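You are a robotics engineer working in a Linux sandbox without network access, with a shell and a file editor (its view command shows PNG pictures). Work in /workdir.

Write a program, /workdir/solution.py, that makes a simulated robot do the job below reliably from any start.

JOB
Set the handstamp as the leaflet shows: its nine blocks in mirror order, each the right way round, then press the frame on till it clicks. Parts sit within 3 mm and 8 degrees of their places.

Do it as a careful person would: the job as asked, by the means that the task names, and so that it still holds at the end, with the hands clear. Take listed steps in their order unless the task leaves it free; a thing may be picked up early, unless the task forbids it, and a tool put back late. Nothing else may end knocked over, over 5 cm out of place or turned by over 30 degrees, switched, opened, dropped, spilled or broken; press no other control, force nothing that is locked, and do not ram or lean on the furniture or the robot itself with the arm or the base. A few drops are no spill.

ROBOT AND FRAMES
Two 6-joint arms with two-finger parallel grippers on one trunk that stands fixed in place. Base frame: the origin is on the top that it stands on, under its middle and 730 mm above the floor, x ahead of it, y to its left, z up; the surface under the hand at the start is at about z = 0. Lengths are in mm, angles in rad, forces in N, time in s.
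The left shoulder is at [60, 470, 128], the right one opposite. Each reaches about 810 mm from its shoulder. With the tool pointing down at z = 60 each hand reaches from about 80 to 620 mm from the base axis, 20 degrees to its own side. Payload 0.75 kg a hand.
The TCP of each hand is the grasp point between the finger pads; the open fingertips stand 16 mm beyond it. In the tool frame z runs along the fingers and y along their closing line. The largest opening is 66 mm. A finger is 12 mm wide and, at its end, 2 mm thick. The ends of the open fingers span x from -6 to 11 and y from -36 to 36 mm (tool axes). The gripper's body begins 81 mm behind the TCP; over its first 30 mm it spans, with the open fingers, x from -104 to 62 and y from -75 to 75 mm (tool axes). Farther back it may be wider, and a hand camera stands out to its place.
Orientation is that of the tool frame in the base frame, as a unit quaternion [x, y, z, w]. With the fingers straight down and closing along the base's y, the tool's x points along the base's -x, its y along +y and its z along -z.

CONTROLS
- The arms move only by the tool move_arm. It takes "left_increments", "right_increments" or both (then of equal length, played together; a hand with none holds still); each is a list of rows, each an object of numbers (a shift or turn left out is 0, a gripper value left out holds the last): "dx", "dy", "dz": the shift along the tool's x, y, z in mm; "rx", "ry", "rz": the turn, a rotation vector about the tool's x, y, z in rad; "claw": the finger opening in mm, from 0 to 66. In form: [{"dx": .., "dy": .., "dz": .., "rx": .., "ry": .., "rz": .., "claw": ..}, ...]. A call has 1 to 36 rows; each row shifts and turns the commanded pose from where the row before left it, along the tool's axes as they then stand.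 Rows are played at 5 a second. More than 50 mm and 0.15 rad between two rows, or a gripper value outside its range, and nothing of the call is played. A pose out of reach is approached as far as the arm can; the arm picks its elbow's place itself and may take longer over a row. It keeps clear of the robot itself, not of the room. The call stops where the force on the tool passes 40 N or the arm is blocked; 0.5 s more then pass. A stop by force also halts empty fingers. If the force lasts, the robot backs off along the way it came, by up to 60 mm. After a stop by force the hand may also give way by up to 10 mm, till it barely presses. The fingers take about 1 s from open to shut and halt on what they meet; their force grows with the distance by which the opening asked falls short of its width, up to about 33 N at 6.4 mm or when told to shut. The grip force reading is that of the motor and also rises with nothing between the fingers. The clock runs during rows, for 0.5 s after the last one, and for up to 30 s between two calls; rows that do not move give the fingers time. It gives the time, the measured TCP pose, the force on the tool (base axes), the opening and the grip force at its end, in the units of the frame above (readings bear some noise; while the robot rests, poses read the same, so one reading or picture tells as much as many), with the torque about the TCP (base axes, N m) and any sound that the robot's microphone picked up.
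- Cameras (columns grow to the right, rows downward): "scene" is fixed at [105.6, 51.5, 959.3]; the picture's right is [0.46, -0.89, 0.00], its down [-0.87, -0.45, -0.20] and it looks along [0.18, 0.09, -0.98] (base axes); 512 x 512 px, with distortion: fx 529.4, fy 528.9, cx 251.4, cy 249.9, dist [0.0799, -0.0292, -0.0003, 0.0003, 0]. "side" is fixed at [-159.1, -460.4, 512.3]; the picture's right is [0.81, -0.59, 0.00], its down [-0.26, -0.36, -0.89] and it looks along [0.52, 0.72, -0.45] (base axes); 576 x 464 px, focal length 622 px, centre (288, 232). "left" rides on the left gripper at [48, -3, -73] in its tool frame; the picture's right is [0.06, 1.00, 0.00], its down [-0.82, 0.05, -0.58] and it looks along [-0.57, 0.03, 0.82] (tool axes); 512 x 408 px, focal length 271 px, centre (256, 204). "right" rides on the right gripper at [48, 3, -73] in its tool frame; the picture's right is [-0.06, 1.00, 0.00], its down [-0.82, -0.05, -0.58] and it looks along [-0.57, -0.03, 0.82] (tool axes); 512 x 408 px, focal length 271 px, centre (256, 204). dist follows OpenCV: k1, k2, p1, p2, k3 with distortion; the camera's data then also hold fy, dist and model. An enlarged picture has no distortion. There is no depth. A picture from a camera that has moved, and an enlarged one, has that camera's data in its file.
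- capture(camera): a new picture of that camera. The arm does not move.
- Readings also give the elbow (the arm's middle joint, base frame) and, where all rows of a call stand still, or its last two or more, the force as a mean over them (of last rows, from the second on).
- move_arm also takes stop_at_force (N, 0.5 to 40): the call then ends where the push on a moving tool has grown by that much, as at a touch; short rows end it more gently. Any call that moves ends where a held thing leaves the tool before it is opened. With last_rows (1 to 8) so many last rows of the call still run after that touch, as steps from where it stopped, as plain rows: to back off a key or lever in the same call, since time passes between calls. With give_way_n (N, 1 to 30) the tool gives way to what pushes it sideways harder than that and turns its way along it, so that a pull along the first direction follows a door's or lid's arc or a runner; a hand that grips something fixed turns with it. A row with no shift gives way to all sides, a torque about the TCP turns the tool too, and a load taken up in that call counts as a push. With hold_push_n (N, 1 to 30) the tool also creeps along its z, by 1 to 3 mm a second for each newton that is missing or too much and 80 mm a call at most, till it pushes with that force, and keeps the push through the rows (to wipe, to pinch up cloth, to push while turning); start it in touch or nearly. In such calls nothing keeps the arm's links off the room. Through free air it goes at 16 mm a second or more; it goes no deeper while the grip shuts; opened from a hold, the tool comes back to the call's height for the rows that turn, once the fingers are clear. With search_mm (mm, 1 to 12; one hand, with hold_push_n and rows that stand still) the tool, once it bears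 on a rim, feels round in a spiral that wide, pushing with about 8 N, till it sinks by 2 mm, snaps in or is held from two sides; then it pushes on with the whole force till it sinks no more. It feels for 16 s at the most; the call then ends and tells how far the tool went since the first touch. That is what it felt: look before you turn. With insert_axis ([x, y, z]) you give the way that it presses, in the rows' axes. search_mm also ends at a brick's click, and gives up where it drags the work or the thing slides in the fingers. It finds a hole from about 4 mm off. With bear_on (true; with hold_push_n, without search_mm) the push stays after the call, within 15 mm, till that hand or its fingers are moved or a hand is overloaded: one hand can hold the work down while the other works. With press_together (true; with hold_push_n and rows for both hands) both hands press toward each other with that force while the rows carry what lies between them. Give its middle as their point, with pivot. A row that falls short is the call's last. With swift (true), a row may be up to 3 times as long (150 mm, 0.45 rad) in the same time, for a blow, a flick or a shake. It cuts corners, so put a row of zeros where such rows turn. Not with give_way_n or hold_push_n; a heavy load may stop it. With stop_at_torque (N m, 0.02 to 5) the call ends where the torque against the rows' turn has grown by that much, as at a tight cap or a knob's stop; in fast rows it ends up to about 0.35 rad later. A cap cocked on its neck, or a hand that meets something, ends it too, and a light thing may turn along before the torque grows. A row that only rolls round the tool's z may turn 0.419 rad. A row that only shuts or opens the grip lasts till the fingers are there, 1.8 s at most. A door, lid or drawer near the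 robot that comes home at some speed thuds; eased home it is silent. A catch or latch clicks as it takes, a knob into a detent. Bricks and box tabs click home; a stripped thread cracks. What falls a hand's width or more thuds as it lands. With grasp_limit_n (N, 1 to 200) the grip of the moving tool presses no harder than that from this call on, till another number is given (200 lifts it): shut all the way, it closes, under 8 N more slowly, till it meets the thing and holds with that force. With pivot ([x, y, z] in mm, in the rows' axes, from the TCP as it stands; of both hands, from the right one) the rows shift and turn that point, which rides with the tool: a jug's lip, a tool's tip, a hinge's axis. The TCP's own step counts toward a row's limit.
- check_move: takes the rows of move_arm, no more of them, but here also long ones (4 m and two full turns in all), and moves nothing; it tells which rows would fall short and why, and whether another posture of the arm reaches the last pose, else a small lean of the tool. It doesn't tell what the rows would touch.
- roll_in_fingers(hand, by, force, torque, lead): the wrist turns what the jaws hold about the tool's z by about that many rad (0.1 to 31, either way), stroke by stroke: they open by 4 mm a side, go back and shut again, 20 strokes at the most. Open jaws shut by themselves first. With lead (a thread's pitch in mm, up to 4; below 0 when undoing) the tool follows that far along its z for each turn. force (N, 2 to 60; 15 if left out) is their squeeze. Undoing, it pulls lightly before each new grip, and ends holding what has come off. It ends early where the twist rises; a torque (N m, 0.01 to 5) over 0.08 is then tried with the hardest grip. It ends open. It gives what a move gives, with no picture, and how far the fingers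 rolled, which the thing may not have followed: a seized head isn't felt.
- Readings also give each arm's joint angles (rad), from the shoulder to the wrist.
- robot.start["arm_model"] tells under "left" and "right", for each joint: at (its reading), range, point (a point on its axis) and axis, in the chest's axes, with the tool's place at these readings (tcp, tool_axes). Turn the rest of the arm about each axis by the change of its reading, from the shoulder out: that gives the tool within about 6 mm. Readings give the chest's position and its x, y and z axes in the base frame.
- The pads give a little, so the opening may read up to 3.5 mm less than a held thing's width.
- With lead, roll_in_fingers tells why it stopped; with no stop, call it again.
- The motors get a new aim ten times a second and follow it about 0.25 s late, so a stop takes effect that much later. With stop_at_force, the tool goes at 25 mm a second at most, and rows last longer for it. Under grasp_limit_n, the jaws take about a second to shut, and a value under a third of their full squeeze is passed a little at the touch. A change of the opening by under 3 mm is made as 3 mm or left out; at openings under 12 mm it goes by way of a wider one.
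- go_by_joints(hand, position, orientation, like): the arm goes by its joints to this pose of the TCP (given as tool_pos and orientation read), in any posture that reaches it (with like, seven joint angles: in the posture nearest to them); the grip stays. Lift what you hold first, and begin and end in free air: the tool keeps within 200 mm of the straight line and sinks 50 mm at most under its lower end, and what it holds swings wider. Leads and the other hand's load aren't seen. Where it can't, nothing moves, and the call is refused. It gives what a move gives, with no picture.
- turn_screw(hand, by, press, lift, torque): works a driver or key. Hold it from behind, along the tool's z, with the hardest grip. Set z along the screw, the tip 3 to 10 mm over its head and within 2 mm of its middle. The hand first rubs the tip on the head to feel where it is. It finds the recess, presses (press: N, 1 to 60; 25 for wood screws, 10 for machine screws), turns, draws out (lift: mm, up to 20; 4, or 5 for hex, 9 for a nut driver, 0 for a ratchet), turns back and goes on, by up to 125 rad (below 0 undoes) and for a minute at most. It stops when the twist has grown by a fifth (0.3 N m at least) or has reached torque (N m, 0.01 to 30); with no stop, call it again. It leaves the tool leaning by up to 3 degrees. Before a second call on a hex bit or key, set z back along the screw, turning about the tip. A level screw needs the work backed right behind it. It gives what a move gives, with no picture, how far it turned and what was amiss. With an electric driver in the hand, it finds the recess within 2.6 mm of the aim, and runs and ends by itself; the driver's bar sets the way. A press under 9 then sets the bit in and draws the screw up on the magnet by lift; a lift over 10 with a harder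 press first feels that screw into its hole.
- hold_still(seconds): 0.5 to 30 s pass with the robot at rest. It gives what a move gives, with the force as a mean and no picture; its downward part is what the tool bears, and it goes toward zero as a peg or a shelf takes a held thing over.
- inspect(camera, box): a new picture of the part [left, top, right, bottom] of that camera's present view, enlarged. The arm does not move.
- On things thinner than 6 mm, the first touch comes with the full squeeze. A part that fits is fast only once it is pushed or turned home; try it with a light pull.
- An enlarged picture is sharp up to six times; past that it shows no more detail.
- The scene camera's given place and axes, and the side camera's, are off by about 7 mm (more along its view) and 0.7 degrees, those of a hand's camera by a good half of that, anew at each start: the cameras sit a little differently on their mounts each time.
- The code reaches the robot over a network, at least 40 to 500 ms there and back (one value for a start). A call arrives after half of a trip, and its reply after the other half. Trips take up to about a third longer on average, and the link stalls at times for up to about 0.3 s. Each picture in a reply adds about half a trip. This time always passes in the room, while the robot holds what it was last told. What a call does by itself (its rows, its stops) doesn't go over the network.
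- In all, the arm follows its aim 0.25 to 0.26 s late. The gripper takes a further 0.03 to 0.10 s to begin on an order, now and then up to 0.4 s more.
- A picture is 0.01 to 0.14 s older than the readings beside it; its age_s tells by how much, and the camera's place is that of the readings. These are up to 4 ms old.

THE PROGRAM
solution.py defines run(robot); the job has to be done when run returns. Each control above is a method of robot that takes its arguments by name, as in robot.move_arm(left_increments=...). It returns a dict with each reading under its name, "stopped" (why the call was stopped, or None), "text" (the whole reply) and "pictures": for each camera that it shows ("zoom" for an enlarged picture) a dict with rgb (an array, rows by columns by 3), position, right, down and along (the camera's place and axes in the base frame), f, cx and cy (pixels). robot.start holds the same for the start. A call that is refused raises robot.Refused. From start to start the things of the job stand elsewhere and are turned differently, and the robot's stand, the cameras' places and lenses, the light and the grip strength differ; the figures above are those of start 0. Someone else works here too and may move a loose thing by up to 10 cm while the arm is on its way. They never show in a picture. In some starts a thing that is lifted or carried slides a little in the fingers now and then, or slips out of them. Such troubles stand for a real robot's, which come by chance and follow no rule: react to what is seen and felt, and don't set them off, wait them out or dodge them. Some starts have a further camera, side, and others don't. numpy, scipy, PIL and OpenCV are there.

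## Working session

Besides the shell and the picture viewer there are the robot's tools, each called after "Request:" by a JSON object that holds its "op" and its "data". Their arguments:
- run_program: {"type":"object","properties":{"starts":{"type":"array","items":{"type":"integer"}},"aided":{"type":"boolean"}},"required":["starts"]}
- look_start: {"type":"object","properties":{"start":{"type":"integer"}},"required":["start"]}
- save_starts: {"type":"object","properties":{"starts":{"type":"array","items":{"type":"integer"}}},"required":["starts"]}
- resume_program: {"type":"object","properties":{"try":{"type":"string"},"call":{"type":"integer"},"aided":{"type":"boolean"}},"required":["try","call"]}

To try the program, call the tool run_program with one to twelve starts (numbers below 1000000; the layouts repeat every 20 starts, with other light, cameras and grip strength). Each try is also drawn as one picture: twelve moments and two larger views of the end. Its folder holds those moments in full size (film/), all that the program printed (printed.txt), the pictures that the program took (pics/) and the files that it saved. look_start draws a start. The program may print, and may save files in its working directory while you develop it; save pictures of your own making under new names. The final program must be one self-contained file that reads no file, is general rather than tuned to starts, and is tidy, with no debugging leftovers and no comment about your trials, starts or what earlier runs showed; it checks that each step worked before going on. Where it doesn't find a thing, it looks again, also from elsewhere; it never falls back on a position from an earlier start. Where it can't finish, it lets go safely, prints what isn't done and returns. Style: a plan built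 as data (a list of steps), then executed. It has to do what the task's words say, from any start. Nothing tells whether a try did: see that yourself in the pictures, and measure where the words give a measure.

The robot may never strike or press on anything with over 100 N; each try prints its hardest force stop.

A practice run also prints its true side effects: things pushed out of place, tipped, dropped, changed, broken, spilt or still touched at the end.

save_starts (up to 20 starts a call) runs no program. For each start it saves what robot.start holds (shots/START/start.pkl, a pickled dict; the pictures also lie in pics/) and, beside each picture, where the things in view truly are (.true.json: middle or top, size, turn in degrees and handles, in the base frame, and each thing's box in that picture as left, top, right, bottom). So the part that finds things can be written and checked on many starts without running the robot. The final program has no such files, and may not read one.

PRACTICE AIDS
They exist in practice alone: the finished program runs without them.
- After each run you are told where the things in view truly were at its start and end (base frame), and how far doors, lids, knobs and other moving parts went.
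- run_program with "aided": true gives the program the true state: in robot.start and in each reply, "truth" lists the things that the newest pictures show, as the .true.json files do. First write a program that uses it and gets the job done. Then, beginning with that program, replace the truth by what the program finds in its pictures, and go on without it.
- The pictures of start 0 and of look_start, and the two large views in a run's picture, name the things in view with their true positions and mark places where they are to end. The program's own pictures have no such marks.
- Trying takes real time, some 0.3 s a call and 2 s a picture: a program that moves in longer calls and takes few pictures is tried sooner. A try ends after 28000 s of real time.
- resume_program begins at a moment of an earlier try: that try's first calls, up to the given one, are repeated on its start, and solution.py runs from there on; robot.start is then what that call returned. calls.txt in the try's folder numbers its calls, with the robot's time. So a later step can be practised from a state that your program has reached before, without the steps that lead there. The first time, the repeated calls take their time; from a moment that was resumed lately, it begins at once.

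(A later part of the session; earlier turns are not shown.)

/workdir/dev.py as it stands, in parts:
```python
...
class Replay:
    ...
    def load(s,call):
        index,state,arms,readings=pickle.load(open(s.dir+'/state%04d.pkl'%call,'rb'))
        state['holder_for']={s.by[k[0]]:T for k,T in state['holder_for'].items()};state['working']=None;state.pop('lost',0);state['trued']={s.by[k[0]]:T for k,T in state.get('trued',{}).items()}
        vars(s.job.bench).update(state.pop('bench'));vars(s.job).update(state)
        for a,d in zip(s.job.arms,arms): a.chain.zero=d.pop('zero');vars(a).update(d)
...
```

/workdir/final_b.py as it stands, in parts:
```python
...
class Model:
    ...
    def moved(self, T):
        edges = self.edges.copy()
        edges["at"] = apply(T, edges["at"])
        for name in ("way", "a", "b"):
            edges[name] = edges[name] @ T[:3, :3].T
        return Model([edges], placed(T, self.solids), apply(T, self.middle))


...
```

Request:
{"op": "run_program", "data": {"starts": [42010,42111,42212,42313,42414,42515,42616,42717,42818,42919], "aided": false}}

```text
start 42010: the program ran to its end; ended at 820 s after 528 calls; force stops 0; side effects: none; picture: runs/039_start42010/film.png
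truly, at the start (base frame, mm): letter m block middle [330.0, 157.0, 23.0], turned 169.0 degrees; letter i block middle [266.0, -97.0, 23.0], turned -114.0 degrees; letter n block middle [205.0, -210.0, 23.0], turned -102.0 degrees; letter t block middle [222.0, 139.0, 23.0], turned 91.0 degrees; figure four block middle [307.0, -239.0, 23.0], turned 146.0 degrees; figure seven block middle [205.0, 90.0, 23.0], turned -84.0 degrees; figure two block middle [262.0, 255.0, 23.0], turned 35.0 degrees; figure three block middle [259.0, 102.0, 23.0], turned -132.0 degrees; figure eight block middle [204.0, -288.0, 23.0], turned -131.0 degrees; retaining frame middle [358.0, 3.0, 15.0], turned -114.0 degrees; letter k block middle [270.0, -320.0, 23.0], turned -96.0 degrees; type holder middle [220.0, -60.0, 40.0], turned -90.0 degrees; handstamp leaflet middle [567.0, -159.0, 133.0], turned -90.0 degrees; type board middle [280.0, -60.0, 27.0], turned -90.0 degrees; figure six block middle [205.0, -320.0, 23.0], turned -83.0 degrees; letter a block middle [205.0, 200.0, 23.0], turned -76.0 degrees
truly, at the end (base frame, mm): letter m block middle [220.0, -124.0, 64.0], turned -90.0 degrees; letter i block middle [220.0, -108.0, 64.0], turned 90.0 degrees; letter n block middle [220.0, -93.0, 64.0], turned 90.0 degrees; letter t block middle [220.0, -78.0, 64.0], turned -90.0 degrees; figure four block middle [220.0, -55.0, 64.0], turned -90.0 degrees; figure seven block middle [221.0, -41.0, 64.0], turned -90.0 degrees; figure two block middle [220.0, -25.0, 64.0], turned -90.0 degrees; figure three block middle [221.0, -10.0, 64.0], turned -91.0 degrees; figure eight block middle [220.0, 5.0, 64.0], turned 90.0 degrees; retaining frame middle [220.0, -59.0, 66.0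], turned -90.0 degrees; letter k block middle [270.0, -320.0, 23.0], turned -96.0 degrees; figure six block middle [205.0, -320.0, 23.0], turned -83.0 degrees; letter a block middle [205.0, 200.0, 23.0], turned -76.0 degrees; tasting tray middle [295.0, 785.0, 14.0], turned -90.0 degrees; handstamp leaflet middle [567.0, -159.0, 133.0], turned -90.0 degrees
The stamp is set and its frame has clicked on.

start 42111: the program ran to its end; ended at 739 s after 482 calls; force stops 0; side effects: none; picture: runs/039_start42111/film.png
truly, at the start (base frame, mm): letter m block middle [300.0, 143.0, 23.0], turned 73.0 degrees; letter i block middle [333.0, -118.0, 23.0], turned -143.0 degrees; letter n block middle [220.0, -128.0, 23.0], turned -95.0 degrees; letter t block middle [205.0, 195.0, 23.0], turned -99.0 degrees; figure four block middle [270.0, -215.0, 23.0], turned -79.0 degrees; figure seven block middle [220.0, 108.0, 23.0], turned -27.0 degrees; figure two block middle [294.0, 317.0, 23.0], turned 37.0 degrees; figure three block middle [256.0, 105.0, 23.0], turned 37.0 degrees; figure eight block middle [230.0, -225.0, 23.0], turned -117.0 degrees; retaining frame middle [381.0, 9.0, 15.0], turned -102.0 degrees; letter k block middle [270.0, -270.0, 23.0], turned -96.0 degrees; type holder middle [220.0, -10.0, 40.0], turned -90.0 degrees; figure six block middle [205.0, -270.0, 23.0], turned -83.0 degrees; type board middle [280.0, -10.0, 27.0], turned -90.0 degrees; handstamp leaflet middle [560.0, 71.0, 133.0], turned -95.0 degrees; letter a block middle [205.0, 250.0, 23.0], turned -76.0 degrees
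truly, at the end (base frame, mm): letter m block middle [221.0, -74.0, 64.0], turned -90.0 degrees; letter i block middle [220.0, -59.0, 64.0], turned 90.0 degrees; letter n block middle [220.0, -44.0, 64.0], turned 90.0 degrees; letter t block middle [221.0, -29.0, 64.0], turned -90.0 degrees; figure four block middle [221.0, -6.0, 64.0], turned -90.0 degrees; figure seven block middle [221.0, 9.0, 64.0], turned -91.0 degrees; figure two block middle [221.0, 24.0, 64.0], turned -90.0 degrees; figure three block middle [221.0, 40.0, 64.0], turned -90.0 degrees; figure eight block middle [220.0, 55.0, 64.0], turned 90.0 degrees; retaining frame middle [221.0, -9.0, 66.0], turned -90.0 degrees; letter k block middle [270.0, -270.0, 23.0], turned -96.0 degrees; letter a block middle [205.0, 250.0, 23.0], turned -76.0 degrees; figure six block middle [205.0, -270.0, 23.0], turned -83.0 degrees; tasting tray middle [295.0, 835.0, 14.0], turned -90.0 degrees
The stamp is set and its frame has clicked on.

start 42212: the program ran to its end; ended at 701 s after 458 calls; force stops 0; side effects: none; picture: runs/039_start42212/film.png
truly, at the start (base frame, mm): letter m block middle [352.0, 128.0, 23.0], turned 51.0 degrees; letter i block middle [274.0, -191.0, 23.0], turned 50.0 degrees; letter n block middle [196.0, -214.0, 23.0], turned 73.0 degrees; letter t block middle [236.0, 159.0, 23.0], turned 106.0 degrees; figure four block middle [270.0, -265.0, 23.0], turned -79.0 degrees; figure seven block middle [219.0, 108.0, 23.0], turned -31.0 degrees; figure two block middle [274.0, 255.0, 23.0], turned 107.0 degrees; figure three block middle [285.0, 99.0, 23.0], turned 87.0 degrees; figure eight block middle [247.0, -231.0, 23.0], turned 88.0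 degrees; retaining frame middle [309.0, -25.0, 15.0], turned 105.0 degrees; type holder middle [220.0, -60.0, 40.0], turned -90.0 degrees; type board middle [280.0, -60.0, 27.0], turned -90.0 degrees; letter k block middle [270.0, -320.0, 23.0], turned -96.0 degrees; figure six block middle [205.0, -320.0, 23.0], turned -83.0 degrees; letter a block middle [205.0, 200.0, 23.0], turned -76.0 degrees; handstamp leaflet middle [563.0, -119.0, 133.0], turned -92.0 degrees
truly, at the end (base frame, mm): letter m block middle [221.0, -123.0, 64.0], turned -90.0 degrees; letter i block middle [220.0, -109.0, 64.0], turned -90.0 degrees; letter n block middle [220.0, -93.0, 64.0], turned -90.0 degrees; letter t block middle [220.0, -78.0, 64.0], turned -90.0 degrees; figure four block middle [220.0, -55.0, 64.0], turned -90.0 degrees; figure seven block middle [220.0, -40.0, 64.0], turned -90.0 degrees; figure two block middle [220.0, -25.0, 64.0], turned -90.0 degrees; figure three block middle [220.0, -10.0, 64.0], turned -90.0 degrees; figure eight block middle [220.0, 5.0, 64.0], turned 90.0 degrees; retaining frame middle [220.0, -59.0, 66.0], turned 90.0 degrees; letter k block middle [270.0, -320.0, 23.0], turned -96.0 degrees; figure six block middle [205.0, -320.0, 23.0], turned -83.0 degrees; letter a block middle [205.0, 200.0, 23.0], turned -76.0 degrees; tasting tray middle [295.0, 785.0, 14.0], turned -90.0 degrees
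The stamp is set and its frame has clicked on.

start 42313: the program ran to its end; ended at 861 s after 512 calls; force stops 0; side effects: none; picture: runs/039_start42313/film.png
truly, at the start (base frame, mm): letter m block middle [428.0, 63.0, 23.0], turned 107.0 degrees; letter i block middle [364.0, -293.0, 23.0], turned -94.0 degrees; letter n block middle [277.0, -279.0, 23.0], turned -140.0 degrees; letter t block middle [287.0, 118.0, 23.0], turned -129.0 degrees; figure four block middle [320.0, -315.0, 23.0], turned -79.0 degrees; figure seven block middle [283.0, 17.0, 23.0], turned 31.0 degrees; figure two block middle [320.0, 150.0, 23.0], turned -80.0 degrees; figure three block middle [318.0, -53.0, 23.0], turned 84.0 degrees; figure eight block middle [255.0, -315.0, 23.0], turned -87.0 degrees; retaining frame middle [411.0, -79.0, 15.0], turned 97.0 degrees; type holder middle [270.0, -110.0, 40.0], turned -90.0 degrees; letter a block middle [255.0, 150.0, 23.0], turned -76.0 degrees; type board middle [330.0, -110.0, 27.0], turned -90.0 degrees; letter k block middle [320.0, -370.0, 23.0], turned -96.0 degrees; figure six block middle [255.0, -370.0, 23.0], turned -83.0 degrees; handstamp leaflet middle [626.0, -159.0, 133.0], turned -91.0 degrees
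truly, at the end (base frame, mm): letter m block middle [270.0, -173.0, 64.0], turned -90.0 degrees; letter i block middle [270.0, -158.0, 64.0], turned 90.0 degrees; letter n block middle [270.0, -143.0, 64.0], turned 90.0 degrees; letter t block middle [270.0, -128.0, 64.0], turned -90.0 degrees; figure four block middle [270.0, -105.0, 64.0], turned -90.0 degrees; figure seven block middle [270.0, -90.0, 64.0], turned -90.0 degrees; figure two block middle [270.0, -75.0, 64.0], turned -90.0 degrees; figure three block middle [270.0, -59.0, 64.0], turned -90.0 degrees; figure eight block middle [270.0, -45.0, 64.0], turned -90.0 degrees; retaining frame middle [270.0, -109.0, 66.0], turned 90.0 degrees; letter k block middle [320.0, -370.0, 23.0], turned -96.0 degrees; figure six block middle [255.0, -370.0, 23.0], turned -83.0 degrees; tasting tray middle [345.0, 735.0, 14.0], turned -90.0 degrees; letter a block middle [255.0, 150.0, 23.0], turned -76.0 degrees; type holder middle [270.0, -109.0, 40.0], turned -90.0 degrees; type board middle [330.0, -110.0, 27.0], turned -90.0 degrees
The stamp is set and its frame has clicked on.

start 42414: the program ran to its end; ended at 1041 s after 769 calls; force stops 0; side effects: none; picture: runs/039_start42414/film.png
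truly, at the start (base frame, mm): letter m block middle [330.0, 203.0, 23.0], turned -12.0 degrees; letter i block middle [264.0, -104.0, 23.0], turned -178.0 degrees; letter n block middle [228.0, -178.0, 23.0], turned -21.0 degrees; letter t block middle [205.0, 195.0, 23.0], turned -99.0 degrees; figure four block middle [311.0, -200.0, 23.0], turned -56.0 degrees; figure seven block middle [205.0, 140.0, 23.0], turned -84.0 degrees; figure two block middle [257.0, 269.0, 23.0], turned 137.0 degrees; figure three block middle [270.0, 140.0, 23.0], turned -8.0 degrees; figure eight block middle [205.0, -215.0, 23.0], turned -87.0 degrees; retaining frame middle [379.0, 63.0, 15.0], turned 74.0 degrees; letter k block middle [270.0, -270.0, 23.0], turned -96.0 degrees; type holder middle [220.0, -10.0, 40.0], turned -90.0 degrees; figure six block middle [205.0, -270.0, 23.0], turned -83.0 degrees; type board middle [280.0, -10.0, 27.0], turned -90.0 degrees; handstamp leaflet middle [572.0, -34.0, 133.0], turned -90.0 degrees; letter a block middle [205.0, 250.0, 23.0], turned -76.0 degrees
truly, at the end (base frame, mm): letter m block middle [221.0, -76.0, 64.0], turned -90.0 degrees; letter i block middle [221.0, -61.0, 64.0], turned 90.0 degrees; letter n block middle [221.0, -46.0, 64.0], turned -90.0 degrees; letter t block middle [221.0, -31.0, 64.0], turned -90.0 degrees; figure four block middle [221.0, -8.0, 64.0], turned -90.0 degrees; figure seven block middle [221.0, 8.0, 64.0], turned -90.0 degrees; figure two block middle [220.0, 23.0, 64.0], turned -90.0 degrees; figure three block middle [220.0, 38.0, 64.0], turned -90.0 degrees; figure eight block middle [220.0, 53.0, 64.0], turned -90.0 degrees; retaining frame middle [220.0, -11.0, 66.0], turned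 90.0 degrees; letter k block middle [270.0, -270.0, 23.0], turned -96.0 degrees; figure six block middle [205.0, -270.0, 23.0], turned -83.0 degrees; letter a block middle [205.0, 250.0, 23.0], turned -76.0 degrees; tasting tray middle [295.0, 835.0, 14.0], turned -90.0 degrees
The stamp is set and its frame has clicked on.

start 42515: the program ran to its end; ended at 853 s after 540 calls; force stops 0; side effects: none; picture: runs/039_start42515/film.png
truly, at the start (base frame, mm): letter m block middle [365.0, 172.0, 23.0], turned 165.0 degrees; letter i block middle [268.0, -69.0, 23.0], turned -96.0 degrees; letter n block middle [201.0, -152.0, 23.0], turned -168.0 degrees; letter t block middle [227.0, 198.0, 23.0], turned 126.0 degrees; figure four block middle [340.0, -167.0, 23.0], turned 150.0 degrees; figure seven block middle [205.0, 140.0, 23.0], turned -84.0 degrees; figure two block middle [315.0, 245.0, 23.0], turned -74.0 degrees; figure three block middle [330.0, 66.0, 23.0], turned -56.0 degrees; figure eight block middle [202.0, -242.0, 23.0], turned -91.0 degrees; retaining frame middle [365.0, -44.0, 15.0], turned 59.0 degrees; handstamp leaflet middle [542.0, -147.0, 133.0], turned -90.0 degrees; letter k block middle [270.0, -270.0, 23.0], turned -96.0 degrees; type holder middle [220.0, -10.0, 40.0], turned -90.0 degrees; type board middle [280.0, -10.0, 27.0], turned -90.0 degrees; figure six block middle [205.0, -270.0, 23.0], turned -83.0 degrees; letter a block middle [205.0, 250.0, 23.0], turned -76.0 degrees
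truly, at the end (base frame, mm): letter m block middle [219.0, -73.0, 64.0], turned -91.0 degrees; letter i block middle [219.0, -58.0, 64.0], turned 90.0 degrees; letter n block middle [220.0, -43.0, 64.0], turned 90.0 degrees; letter t block middle [219.0, -28.0, 64.0], turned -90.0 degrees; figure four block middle [220.0, -5.0, 64.0], turned -90.0 degrees; figure seven block middle [220.0, 10.0, 64.0], turned -90.0 degrees; figure two block middle [220.0, 25.0, 64.0], turned -90.0 degrees; figure three block middle [220.0, 40.0, 64.0], turned -90.0 degrees; figure eight block middle [220.0, 56.0, 64.0], turned -90.0 degrees; retaining frame middle [220.0, -9.0, 66.0], turned 90.0 degrees; letter k block middle [270.0, -270.0, 23.0], turned -96.0 degrees; figure six block middle [205.0, -270.0, 23.0], turned -83.0 degrees; letter a block middle [205.0, 250.0, 23.0], turned -76.0 degrees; handstamp leaflet middle [542.0, -147.0, 133.0], turned -90.0 degrees
The stamp is set and its frame has clicked on.

start 42616: the program ran to its end; ended at 882 s after 580 calls; force stops 0; side effects: none; picture: runs/039_start42616/film.png
truly, at the start (base frame, mm): letter m block middle [373.0, 186.0, 23.0], turned 129.0 degrees; letter i block middle [317.0, -102.0, 23.0], turned 122.0 degrees; letter n block middle [255.0, -160.0, 23.0], turned -102.0 degrees; letter t block middle [255.0, 195.0, 23.0], turned -99.0 degrees; figure four block middle [340.0, -219.0, 23.0], turned 140.0 degrees; figure seven block middle [255.0, 140.0, 23.0], turned -84.0 degrees; figure two block middle [292.0, 238.0, 23.0], turned -135.0 degrees; figure three block middle [347.0, 32.0, 23.0], turned 46.0 degrees; figure eight block middle [263.0, -191.0, 23.0],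 turned 16.0 degrees; retaining frame middle [409.0, -68.0, 15.0], turned 85.0 degrees; type holder middle [270.0, -10.0, 40.0], turned -90.0 degrees; letter k block middle [320.0, -270.0, 23.0], turned -96.0 degrees; type board middle [330.0, -10.0, 27.0], turned -90.0 degrees; figure six block middle [255.0, -270.0, 23.0], turned -83.0 degrees; letter a block middle [255.0, 250.0, 23.0], turned -76.0 degrees; handstamp leaflet middle [615.0, -66.0, 133.0], turned -89.0 degrees
truly, at the end (base frame, mm): letter m block middle [270.0, -73.0, 64.0], turned -90.0 degrees; letter i block middle [270.0, -58.0, 64.0], turned -90.0 degrees; letter n block middle [270.0, -43.0, 64.0], turned 89.0 degrees; letter t block middle [270.0, -28.0, 64.0], turned -90.0 degrees; figure four block middle [270.0, -5.0, 64.0], turned -90.0 degrees; figure seven block middle [270.0, 10.0, 64.0], turned -90.0 degrees; figure two block middle [270.0, 25.0, 64.0], turned -90.0 degrees; figure three block middle [270.0, 40.0, 64.0], turned -90.0 degrees; figure eight block middle [270.0, 56.0, 64.0], turned -90.0 degrees; retaining frame middle [270.0, -9.0, 66.0], turned 90.0 degrees; letter k block middle [320.0, -270.0, 23.0], turned -96.0 degrees; figure six block middle [255.0, -270.0, 23.0], turned -83.0 degrees; letter a block middle [255.0, 250.0, 23.0], turned -76.0 degrees; tasting tray middle [345.0, 835.0, 14.0], turned -90.0 degrees
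lay the frame on: stopped in row 9 (right hand): the held thing left the tool; the commanded pose is now the measured one
The stamp is set and its frame has clicked on.

start 42717: the program ran to its end; ended at 1067 s after 583 calls; force stops 0; side effects: none; picture: runs/039_start42717/film.png
truly, at the start (base frame, mm): letter m block middle [380.0, 139.0, 23.0], turned -75.0 degrees; letter i block middle [357.0, -176.0, 23.0], turned -141.0 degrees; letter n block middle [255.0, -210.0, 23.0], turned -102.0 degrees; letter t block middle [255.0, 145.0, 23.0], turned -99.0 degrees; figure four block middle [368.0, -276.0, 23.0], turned 146.0 degrees; figure seven block middle [254.0, 107.0, 23.0], turned 85.0 degrees; figure two block middle [294.0, 264.0, 23.0], turned 77.0 degrees; figure three block middle [342.0, 64.0, 23.0], turned 84.0 degrees; figure eight block middle [255.0, -265.0, 23.0], turned -87.0 degrees; retaining frame middle [416.0, 2.0, 15.0], turned 89.0 degrees; type holder middle [270.0, -60.0, 40.0], turned -90.0 degrees; letter a block middle [255.0, 200.0, 23.0], turned -76.0 degrees; letter k block middle [320.0, -320.0, 23.0], turned -96.0 degrees; figure six block middle [255.0, -320.0, 23.0], turned -83.0 degrees; type board middle [330.0, -60.0, 27.0], turned -90.0 degrees; handstamp leaflet middle [579.0, -59.0, 133.0], turned -90.0 degrees
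truly, at the end (base frame, mm): letter m block middle [270.0, -124.0, 64.0], turned -90.0 degrees; letter i block middle [271.0, -109.0, 64.0], turned 90.0 degrees; letter n block middle [270.0, -94.0, 64.0], turned 90.0 degrees; letter t block middle [271.0, -79.0, 64.0], turned -90.0 degrees; figure four block middle [271.0, -56.0, 64.0], turned -90.0 degrees; figure seven block middle [271.0, -41.0, 64.0], turned -90.0 degrees; figure two block middle [271.0, -25.0, 64.0], turned -90.0 degrees; figure three block middle [271.0, -11.0, 64.0], turned -90.0 degrees; figure eight block middle [271.0, 5.0, 64.0], turned -90.0 degrees; retaining frame middle [271.0, -60.0, 66.0], turned 90.0 degrees; letter k block middle [320.0, -320.0, 23.0], turned -96.0 degrees; figure six block middle [255.0, -320.0, 23.0], turned -83.0 degrees; letter a block middle [255.0, 200.0, 23.0], turned -76.0 degrees; tasting tray middle [345.0, 785.0, 14.0], turned -90.0 degrees
The stamp is set and its frame has clicked on.

start 42818: the program ran to its end; ended at 979 s after 477 calls; force stops 0; side effects: none; picture: runs/039_start42818/film.png
truly, at the start (base frame, mm): letter m block middle [351.0, 199.0, 23.0], turned -68.0 degrees; letter i block middle [326.0, -128.0, 23.0], turned 1.0 degrees; letter n block middle [237.0, -135.0, 23.0], turned 55.0 degrees; letter t block middle [205.0, 195.0, 23.0], turned -99.0 degrees; figure four block middle [268.0, -199.0, 23.0], turned 143.0 degrees; figure seven block middle [219.0, 158.0, 23.0], turned 89.0 degrees; figure two block middle [253.0, 341.0, 23.0], turned -102.0 degrees; figure three block middle [314.0, 139.0, 23.0], turned 62.0 degrees; figure eight block middle [225.0, -237.0, 23.0], turned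 29.0 degrees; retaining frame middle [360.0, 10.0, 15.0], turned -100.0 degrees; type holder middle [220.0, -10.0, 40.0], turned -90.0 degrees; type board middle [280.0, -10.0, 27.0], turned -90.0 degrees; letter a block middle [205.0, 250.0, 23.0], turned -76.0 degrees; letter k block middle [270.0, -270.0, 23.0], turned -96.0 degrees; figure six block middle [205.0, -270.0, 23.0], turned -83.0 degrees; handstamp leaflet middle [573.0, -49.0, 133.0], turned -90.0 degrees
truly, at the end (base frame, mm): letter m block middle [220.0, -74.0, 64.0], turned -90.0 degrees; letter i block middle [220.0, -58.0, 64.0], turned -90.0 degrees; letter n block middle [220.0, -43.0, 64.0], turned 90.0 degrees; letter t block middle [220.0, -28.0, 64.0], turned -90.0 degrees; figure four block middle [220.0, -5.0, 64.0], turned -88.0 degrees; figure seven block middle [220.0, 10.0, 64.0], turned -90.0 degrees; figure two block middle [220.0, 25.0, 64.0], turned -90.0 degrees; figure three block middle [220.0, 40.0, 64.0], turned -90.0 degrees; figure eight block middle [220.0, 56.0, 64.0], turned -90.0 degrees; retaining frame middle [220.0, -9.0, 66.0], turned -90.0 degrees; letter k block middle [270.0, -270.0, 23.0], turned -96.0 degrees; letter a block middle [205.0, 250.0, 23.0], turned -76.0 degrees; figure six block middle [205.0, -270.0, 23.0], turned -83.0 degrees; tasting tray middle [295.0, 835.0, 14.0], turned -90.0 degrees
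The stamp is set and its frame has clicked on.

start 42919: the program ran to its end; ended at 795 s after 541 calls; force stops 0; side effects: none; picture: runs/039_start42919/film.png
truly, at the start (base frame, mm): letter m block middle [281.0, 163.0, 23.0], turned -162.0 degrees; letter i block middle [207.0, -132.0, 23.0], turned 106.0 degrees; letter n block middle [155.0, -160.0, 23.0], turned -102.0 degrees; letter t block middle [155.0, 195.0, 23.0], turned -99.0 degrees; figure four block middle [222.0, -191.0, 23.0], turned 20.0 degrees; figure seven block middle [155.0, 140.0, 23.0], turned -84.0 degrees; figure two block middle [240.0, 311.0, 23.0], turned -66.0 degrees; figure three block middle [220.0, 140.0, 23.0], turned -8.0 degrees; figure eight block middle [169.0, -212.0, 23.0], turned -113.0 degrees; retaining frame middle [260.0, -10.0, 15.0], turned -90.0 degrees; handstamp leaflet middle [516.0, 99.0, 133.0], turned -94.0 degrees; letter k block middle [220.0, -270.0, 23.0], turned -96.0 degrees; type holder middle [170.0, -10.0, 40.0], turned -90.0 degrees; type board middle [230.0, -10.0, 27.0], turned -90.0 degrees; figure six block middle [155.0, -270.0, 23.0], turned -83.0 degrees; letter a block middle [155.0, 250.0, 23.0], turned -76.0 degrees
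truly, at the end (base frame, mm): letter m block middle [170.0, -76.0, 64.0], turned -90.0 degrees; letter i block middle [170.0, -60.0, 64.0], turned 90.0 degrees; letter n block middle [170.0, -46.0, 64.0], turned 90.0 degrees; letter t block middle [170.0, -30.0, 64.0], turned -90.0 degrees; figure four block middle [170.0, -7.0, 64.0], turned -90.0 degrees; figure seven block middle [170.0, 8.0, 64.0], turned -90.0 degrees; figure two block middle [170.0, 23.0, 64.0], turned -90.0 degrees; figure three block middle [170.0, 38.0, 64.0], turned -90.0 degrees; figure eight block middle [170.0, 53.0, 64.0], turned 90.0 degrees; retaining frame middle [170.0, -11.0, 66.0], turned -90.0 degrees; letter k block middle [220.0, -270.0, 23.0], turned -96.0 degrees; figure six block middle [155.0, -270.0, 23.0], turned -83.0 degrees; letter a block middle [155.0, 250.0, 23.0], turned -76.0 degrees; handstamp leaflet middle [516.0, 99.0, 133.0], turned -94.0 degrees; tasting tray middle [245.0, 835.0, 14.0], turned -90.0 degrees
lay the frame on: the frame is not where it was
The stamp is set and its frame has clicked on.
```

```bash
cd /workdir; ls runs/039_start42616/pics | tail -44 | grep png | tr '\n' ' '; echo; grep -n -i -E "stop|left the" runs/039_start42616/calls.txt | head; cat runs/039_start42616/printed.txt; ls -t v | head -400 | grep -i -E "leaf|lf" ; ls pics | head
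```

```text
594_zoom.png 597_zoom.png 598_zoom.png 599_zoom.png 615_zoom.png 616_zoom.png 617_zoom.png 618_zoom.png 619_zoom.png 620_zoom.png 621_zoom.png 622_zoom.png 623_zoom.png 624_zoom.png 625_zoom.png 626_zoom.png 627_zoom.png 628_zoom.png 629_zoom.png 630_zoom.png 631_zoom.png 632_zoom.png 
lay the frame on: stopped in row 9 (right hand): the held thing left the tool; the commanded pose is now the measured one
The stamp is set and its frame has clicked on.
```

View /workdir/runs/039_start42616/film.png

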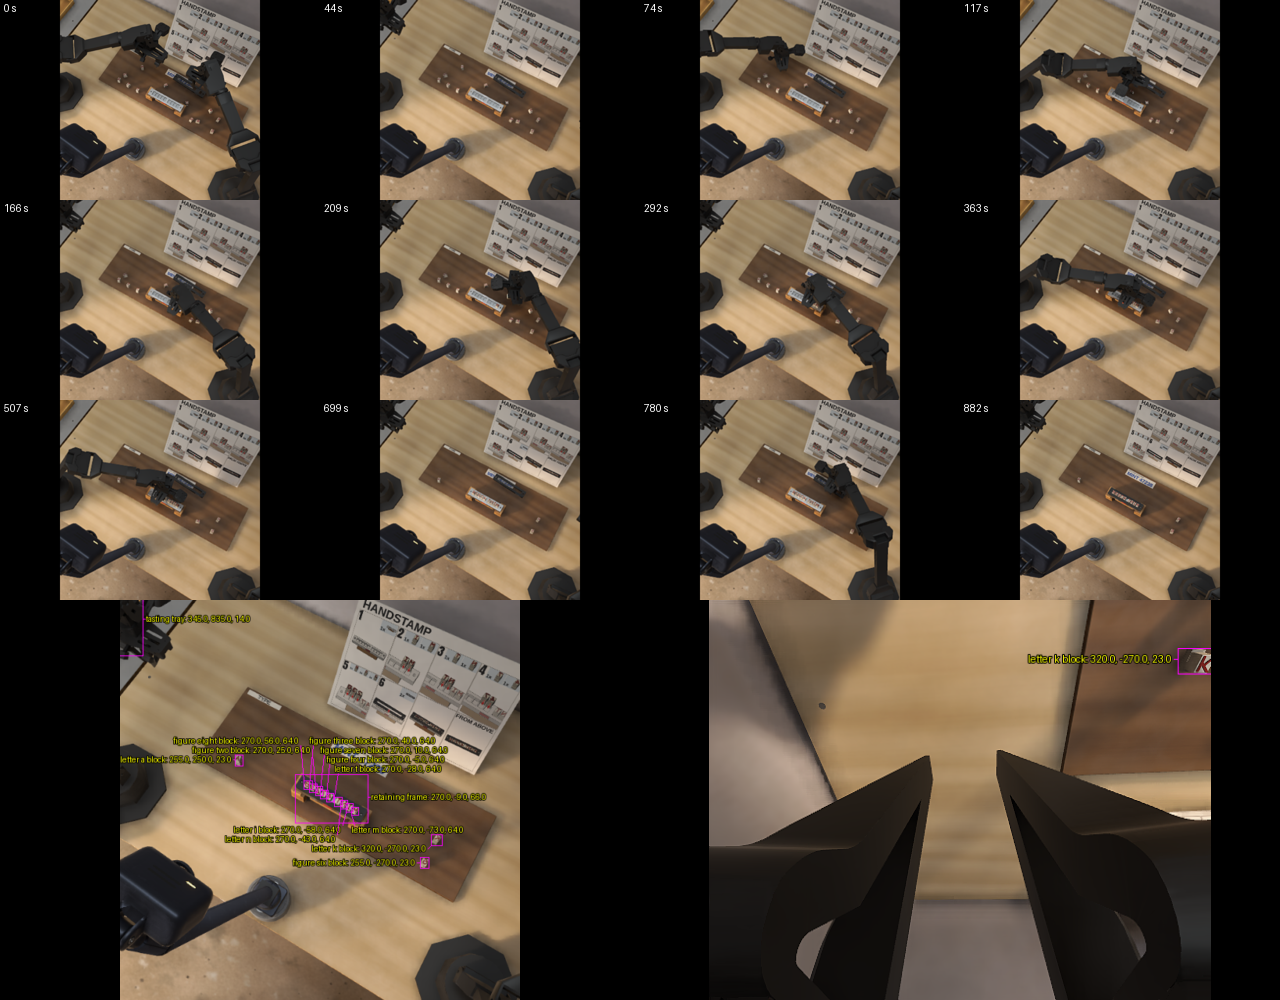

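```bash
cd /workdir && python3 - <<'E'
import glob,json,cv2,numpy as np,os
def ims(run):
    out=[]
    for f in sorted(glob.glob(f'runs/{run}/pics/*_zoom.json'),key=lambda f:int(os.path.basename(f).split('_')[0])):
        out.append((int(os.path.basename(f).split('_')[0]),f,json.load(open(f))))
    return out
a=ims('039_start42616')
print(a[-1][2])
for n,f,j in a:
    if n>495: print(n,np.round(j.get('position',j.get('pos',[0,0,0]))),round(j.get('f',0)),end=' | ')
E
echo; sed -n '455,520p' runs/039_start42616/calls.txt | tr '\n' ';'
```

```text
{'position': [-108.0, -202.4, 1291.0], 'right': [0.5033, -0.8641, 0.0], 'down': [-0.8148, -0.4746, -0.3329], 'along': [0.2877, 0.1676, -0.943], 'f': 3076.3, 'cx': 308.7, 'cy': 311.0, 'age_s': 0.074}
496 [-108. -202. 1291.] 2818 | 497 [-108. -202. 1291.] 2884 | 498 [-108. -202. 1291.] 697 | 499 [-108. -202. 1291.] 3130 | 500 [-108. -202. 1291.] 3274 | 501 [-108. -202. 1291.] 3274 | 502 [-108. -202. 1291.] 697 | 503 [-108. -202. 1291.] 2954 | 504 [-108. -202. 1291.] 3059 | 505 [-108. -202. 1291.] 2946 | 506 [-108. -202. 1291.] 3027 | 507 [-108. -202. 1291.] 2899 | 508 [-108. -202. 1291.] 3000 | 509 [-108. -202. 1291.] 2880 | 510 [-108. -202. 1291.] 2948 | 511 [-108. -202. 1291.] 2818 | 512 [-108. -202. 1291.] 2884 | 513 [-108. -202. 1291.] 697 | 514 [-108. -202. 1291.] 3130 | 516 [258. -83. 209.] 850 | 517 [258. -83. 209.] 976 | 518 [258. -83. 209.] 983 | 520 [ 388. -147.  211.] 432 | 522 [ 393. -131.  135.] 355 | 526 [ 393. -144.  116.] 328 | 530 [ 394. -145.  120.] 334 | 534 [ 392. -146.  122.] 582 | 535 [ 392. -146.  122.] 749 | 536 [ 392. -146.  122.] 856 | 539 [259. -84. 210.] 642 | 540 [259. -84. 210.] 674 | 541 [259. -84. 210.] 680 | 543 [305. -86. 211.] 575 | 544 [305. -86. 211.] 741 | 545 [305. -86. 211.] 850 | 546 [305.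 -86. 211.] 271 | 547 [305. -86. 211.] 575 | 548 [305. -86. 211.] 753 | 549 [305. -86. 211.] 894 | 551 [258. -87. 209.] 654 | 552 [258. -87. 209.] 674 | 553 [258. -87. 209.] 696 | 556 [260. -87. 186.] 617 | 557 [260. -87. 186.] 690 | 558 [260. -87. 186.] 751 | 561 [260. -87. 169.] 603 | 562 [260. -87. 169.] 746 | 563 [260. -87. 169.] 856 | 566 [262. -88. 170.] 607 | 567 [262. -88. 169.] 751 | 568 [262. -88. 169.] 861 | 572 [261. -88. 170.] 605 | 573 [261. -88. 170.] 749 | 574 [261. -88. 170.] 856 | 576 [261. -89. 160.] 555 | 577 [261. -89. 160.] 717 | 578 [261. -89. 160.] 845 | 580 [262. -88. 151.] 502 | 581 [262. -88. 151.] 676 | 582 [261. -88. 151.] 830 | 587 [264. -51. 212.] 1012 | 588 [264. -51. 212.] 1091 | 589 [264. -51. 212.] 1042 | 592 [262. -49. 182.] 815 | 593 [262. -49. 182.] 918 | 594 [262. -49. 182.] 928 | 597 [263. -50. 165.] 722 | 598 [263. -50. 165.] 837 | 599 [263. -50. 165.] 877 | 615 [-108. -202. 1291.] 3274 | 616 [-108. -202. 1291.] 3274 | 617 [-108. -202. 1291.] 697 | 618 [-108. -202. 1291.] 2954 | 619 [-108. -202. 1291.] 3059 | 620 [-108. -202. 1291.] 2946 | 621 [-108. -202. 1291.] 3027 | 622 [-108. -202. 1291.] 2899 | 623 [-108. -202. 1291.] 3000 | 624 [-108. -202. 1291.] 2880 | 625 [-108. -202. 1291.] 2948 | 626 [-108. -202. 1291.] 2818 | 627 [-108. -202. 1291.] 2884 | 628 [-108. -202. 1291.] 697 | 629 [-108. -202. 1291.] 3023 | 630 [-108. -202. 1291.] 2997 | 631 [-108. -202. 1291.] 3048 | 632 [-108. -202. 1291.] 3076 | 
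455 753.0 s inspect;456 753.2 s inspect;457 753.4 s inspect;458 753.6 s inspect;459 754.0 s inspect;460 754.2 s inspect;461 754.4 s inspect;462 754.6 s inspect;463 754.9 s inspect;464 755.1 s inspect;465 755.9 s inspect;466 762.3 s move_arm;467 762.4 s inspect;468 762.6 s inspect;469 762.8 s inspect;470 766.3 s move_arm;471 766.4 s inspect;472 770.2 s move_arm;473 770.3 s inspect;474 773.2 s move_arm;475 775.1 s move_arm;476 777.4 s move_arm;477 777.5 s inspect;478 780.5 s move_arm;479 782.5 s move_arm;480 782.6 s inspect;481 786.4 s move_arm;482 788.1 s move_arm;483 790.5 s move_arm;484 790.7 s inspect;485 790.9 s inspect;486 791.1 s inspect;487 794.3 s move_arm;488 796.9 s move_arm;489 797.0 s inspect;490 797.2 s inspect;491 797.4 s inspect;492 799.4 s move_arm;493 799.5 s inspect;494 799.7 s inspect;495 799.9 s inspect;496 800.2 s inspect;497 801.0 s inspect;498 801.1 s inspect;499 801.3 s inspect;500 803.3 s move_arm;501 803.6 s inspect;502 803.8 s inspect;503 804.0 s inspect;504 806.6 s move_arm;505 808.7 s move_arm;506 808.8 s inspect;507 809.0 s inspect;508 809.2 s inspect;509 811.6 s move_arm;510 813.7 s move_arm;511 813.8 s inspect;512 814.0 s inspect;513 814.2 s inspect;514 816.3 s move_arm;515 818.3 s move_arm;516 818.4 s inspect;517 818.6 s inspect;518 818.8 s inspect;519 820.9 s move_arm;520 822.9 s move_arm;
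```

```bash
cd /workdir && python3 - <<'E'
import glob,json,cv2,numpy as np,os
r='runs/039_start42616/pics/'
for f in sorted(glob.glob(r+'*_zoom.json'),key=lambda f:int(os.path.basename(f).split('_')[0])):
    n=int(os.path.basename(f).split('_')[0]);j=json.load(open(f))
    if 440<n<497: print(n,np.round(j['position']),round(j['f']),end=' | ')
def t(f):
    im=cv2.resize(cv2.imread(f),(512,460));cv2.putText(im,os.path.basename(f),(5,18),0,0.6,(0,255,255),2);return im
a=[t(r+f'{n}_zoom.png') for n in (498,514,615)]
b=[t(r+f'{n}_zoom.png') for n in (587,588,589)]
cv2.imwrite('v/end_check.png',np.vstack([np.hstack(a),np.hstack(b)]))
E
```

```text
444 [266.  96. 187.] 930 | 449 [-108. -202. 1291.] 3274 | 450 [-108. -202. 1291.] 3274 | 451 [-108. -202. 1291.] 697 | 452 [-108. -202. 1291.] 2954 | 453 [-108. -202. 1291.] 3059 | 454 [-108. -202. 1291.] 2946 | 455 [-108. -202. 1291.] 3027 | 456 [-108. -202. 1291.] 2899 | 457 [-108. -202. 1291.] 3000 | 458 [-108. -202. 1291.] 2880 | 459 [-108. -202. 1291.] 2948 | 460 [-108. -202. 1291.] 2818 | 461 [-108. -202. 1291.] 2884 | 462 [-108. -202. 1291.] 697 | 463 [-108. -202. 1291.] 3132 | 465 [262. -80. 212.] 856 | 466 [262. -80. 212.] 978 | 467 [262. -80. 212.] 986 | 469 [ 390. -146.  210.] 426 | 471 [ 395. -142.  130.] 346 | 474 [ 397. -144.  120.] 334 | 477 [ 396. -142.  119.] 334 | 485 [-108. -202. 1291.] 3274 | 486 [-108. -202. 1291.] 3274 | 487 [-108. -202. 1291.] 697 | 488 [-108. -202. 1291.] 2954 | 489 [-108. -202. 1291.] 3059 | 490 [-108. -202. 1291.] 2946 | 491 [-108. -202. 1291.] 3027 | 492 [-108. -202. 1291.] 2899 | 493 [-108. -202. 1291.] 3000 | 494 [-108. -202. 1291.] 2880 | 495 [-108. -202. 1291.] 2948 | 496 [-108. -202. 1291.] 2818 | 
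```

View /workdir/v/end_check.png

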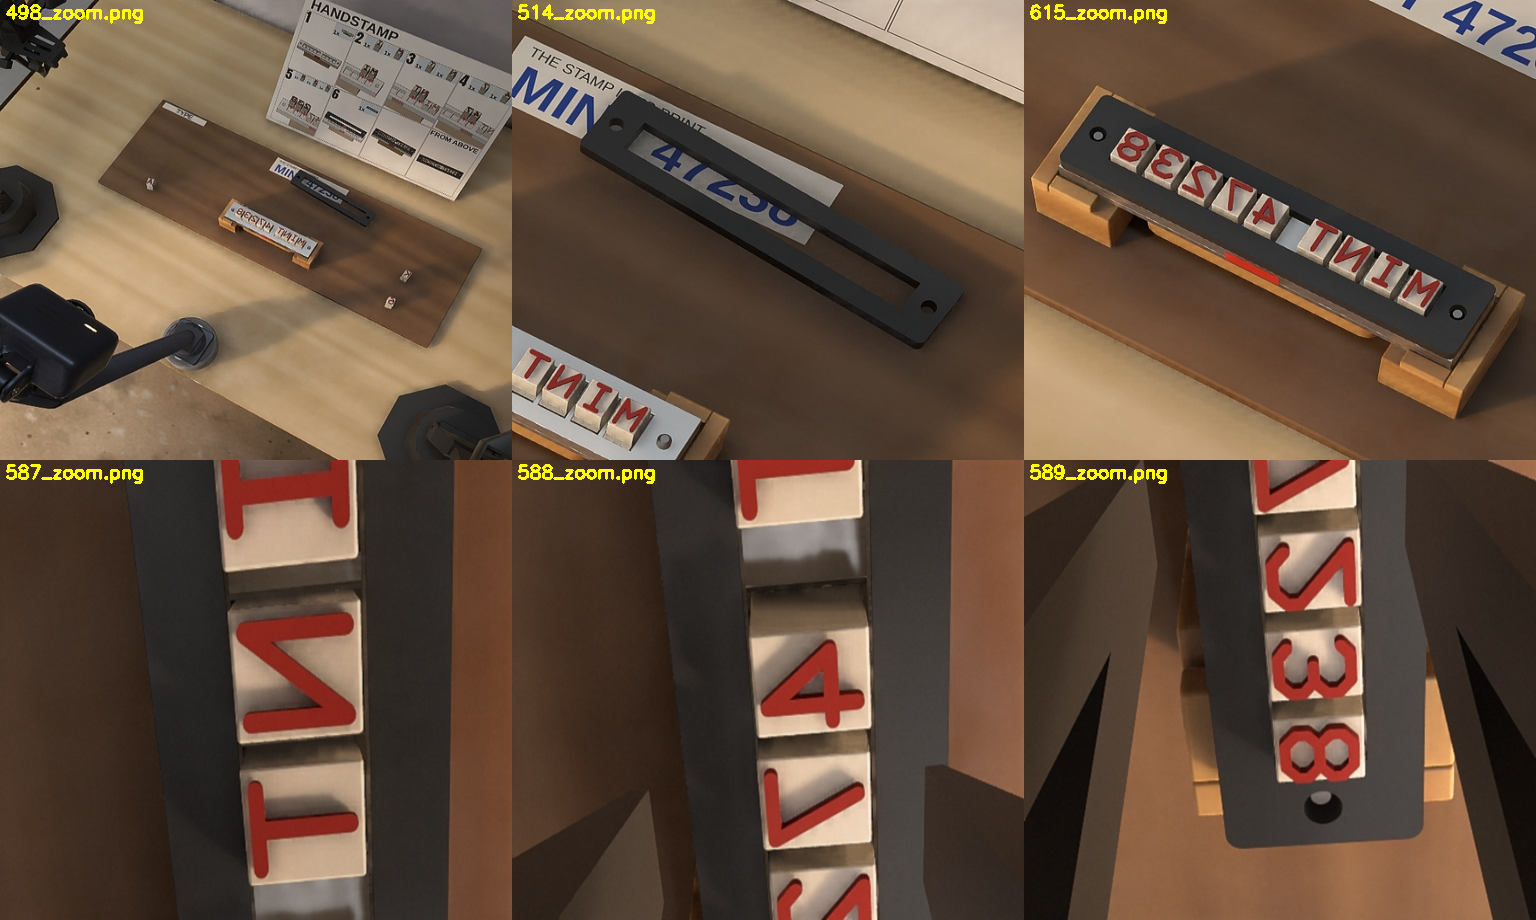

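```bash
cd /workdir && cat > seq.py <<'E'
import glob,json,sys,numpy as np,os
def seq(run):
    out=[]
    for f in sorted(glob.glob(f'runs/{run}/pics/*_zoom.json'),key=lambda f:int(os.path.basename(f).split('_')[0])):
        j=json.load(open(f));out.append((int(os.path.basename(f).split('_')[0]),np.round(j['position']).astype(int),round(j['f'])))
    return out
if __name__=='__main__':
    s=seq(sys.argv[1]);lo=int(sys.argv[2]);last=None
    for n,p,f in s:
        if n>=lo:
            if last is None or abs(p-last).max()>12: print(f'{n}:{p[0]},{p[1]},{p[2]}',end=' | ');last=p
E
python3 seq.py 039_start42919 380; echo; echo; python3 seq.py 039_start42414 0; echo; echo; python3 seq.py 038_start31202 380
```

```text
381:178,67,216 | 384:177,68,192 | 388:178,68,176 | 403:177,70,189 | 408:-33,-37,979 | 424:172,-95,216 | 428:262,-91,213 | 430:265,-94,136 | 433:-33,-37,979 | 465:161,89,200 | 469:330,178,201 | 471:326,158,124 | 474:326,157,110 | 484:159,88,200 | 489:162,88,178 | 494:161,88,161 | 512:207,88,199 | 520:159,83,206 | 526:160,83,182 | 531:161,83,166 | 539:161,82,147 | 546:161,54,200 | 551:162,52,174 | 556:164,53,160 | 574:-33,-37,979 | 

4:252,466,310 | 8:250,-469,313 | 9:73,-61,992 | 29:168,-9,206 | 35:218,31,208 | 44:171,-18,206 | 50:226,38,212 | 56:254,228,198 | 58:272,216,133 | 71:220,-7,197 | 75:221,-9,172 | 80:222,-10,154 | 108:228,-99,221 | 110:222,-103,150 | 123:236,-18,218 | 127:234,-20,189 | 130:230,-20,171 | 144:225,-19,184 | 147:192,-159,224 | 150:190,-161,152 | 153:189,-159,139 | 161:222,-2,214 | 165:223,-4,189 | 168:226,-3,172 | 191:215,242,212 | 193:216,243,147 | 196:215,242,132 | 201:216,241,145 | 204:223,18,208 | 208:221,20,184 | 212:222,20,166 | 223:296,-160,221 | 225:293,-162,152 | 228:292,-162,138 | 236:223,36,213 | 239:225,38,189 | 243:228,38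,171 | 258:202,190,211 | 260:204,187,146 | 263:204,187,133 | 271:224,57,210 | 274:223,58,184 | 277:266,58,209 | 281:222,58,209 | 284:221,58,185 | 288:223,57,167 | 294:222,58,181 | 297:225,307,212 | 299:227,300,148 | 303:226,301,133 | 310:332,162,207 | 325:330,249,210 | 328:335,248,146 | 331:334,250,132 | 338:224,73,208 | 340:269,73,206 | 344:224,73,208 | 348:221,72,186 | 351:223,72,170 | 367:228,153,211 | 369:231,146,145 | 372:230,147,132 | 379:223,89,211 | 382:223,90,184 | 386:222,87,168 | 400:214,-168,220 | 403:209,-173,151 | 406:210,-173,138 | 416:222,96,212 | 419:224,100,177 | 436:227,98,164 | 440:226,96,190 | 445:73,-61,992 | 462:225,-101,209 | 466:355,-26,208 | 468:355,-28,128 | 481:226,-104,207 | 486:225,-106,183 | 505:226,-105,165 | 572:226,-96,179 | 580:225,-96,166 | 586:226,-92,179 | 635:272,-92,216 | 643:226,-81,219 | 648:227,-84,194 | 653:226,-82,178 | 667:270,-80,223 | 675:225,-77,217 | 680:227,-77,193 | 685:225,-77,177 | 704:271,-73,221 | 712:226,-78,216 | 717:227,-80,195 | 723:225,-80,177 | 767:226,-75,164 | 778:228,-55,209 | 783:226,-55,179 | 788:226,-56,163 | 807:73,-61,992 | 

381:222,187,142 | 384:220,186,128 | 398:213,129,209 | 401:214,129,183 | 404:213,128,166 | 428:213,-168,221 | 430:209,-142,156 | 438:208,-145,142 | 445:223,130,215 | 450:223,131,189 | 453:223,129,171 | 471:222,128,190 | 475:-73,-78,1343 | 492:217,-37,210 | 496:331,-104,212 | 498:335,-111,132 | 501:324,-113,116 | 513:219,-38,206 | 518:217,-42,185 | 524:215,-39,172 | 628:217,-46,157 | 643:216,-42,170 | 692:218,-38,156 | 698:217,-43,170 | 703:329,-106,208 | 720:-73,-78,1343 | 736:192,40,208 | 741:224,81,208 | 747:-73,-78,1343 | 763:219,-38,208 | 767:336,-97,211 | 769:336,-106,134 | 772:327,-106,119 | 787:220,-36,209 | 792:218,-40,187 | 798:218,-40,170 | 873:219,-5,210 | 878:217,-4,181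 | 883:220,-5,168 | 902:-73,-78,1343 | 
```

```bash
cd /workdir && python3 - <<'E'
import cv2,numpy as np,os
r='runs/039_start42919/pics/'
def t(f):
    im=cv2.resize(cv2.imread(f),(400,400));cv2.putText(im,os.path.basename(f),(5,18),0,0.6,(0,255,255),2);return im
cv2.imwrite('v/moved.png',np.hstack([t(r+f'{n}_zoom.png') for n in (410,428,430,435)]))
E
```

```text
(no output)
```

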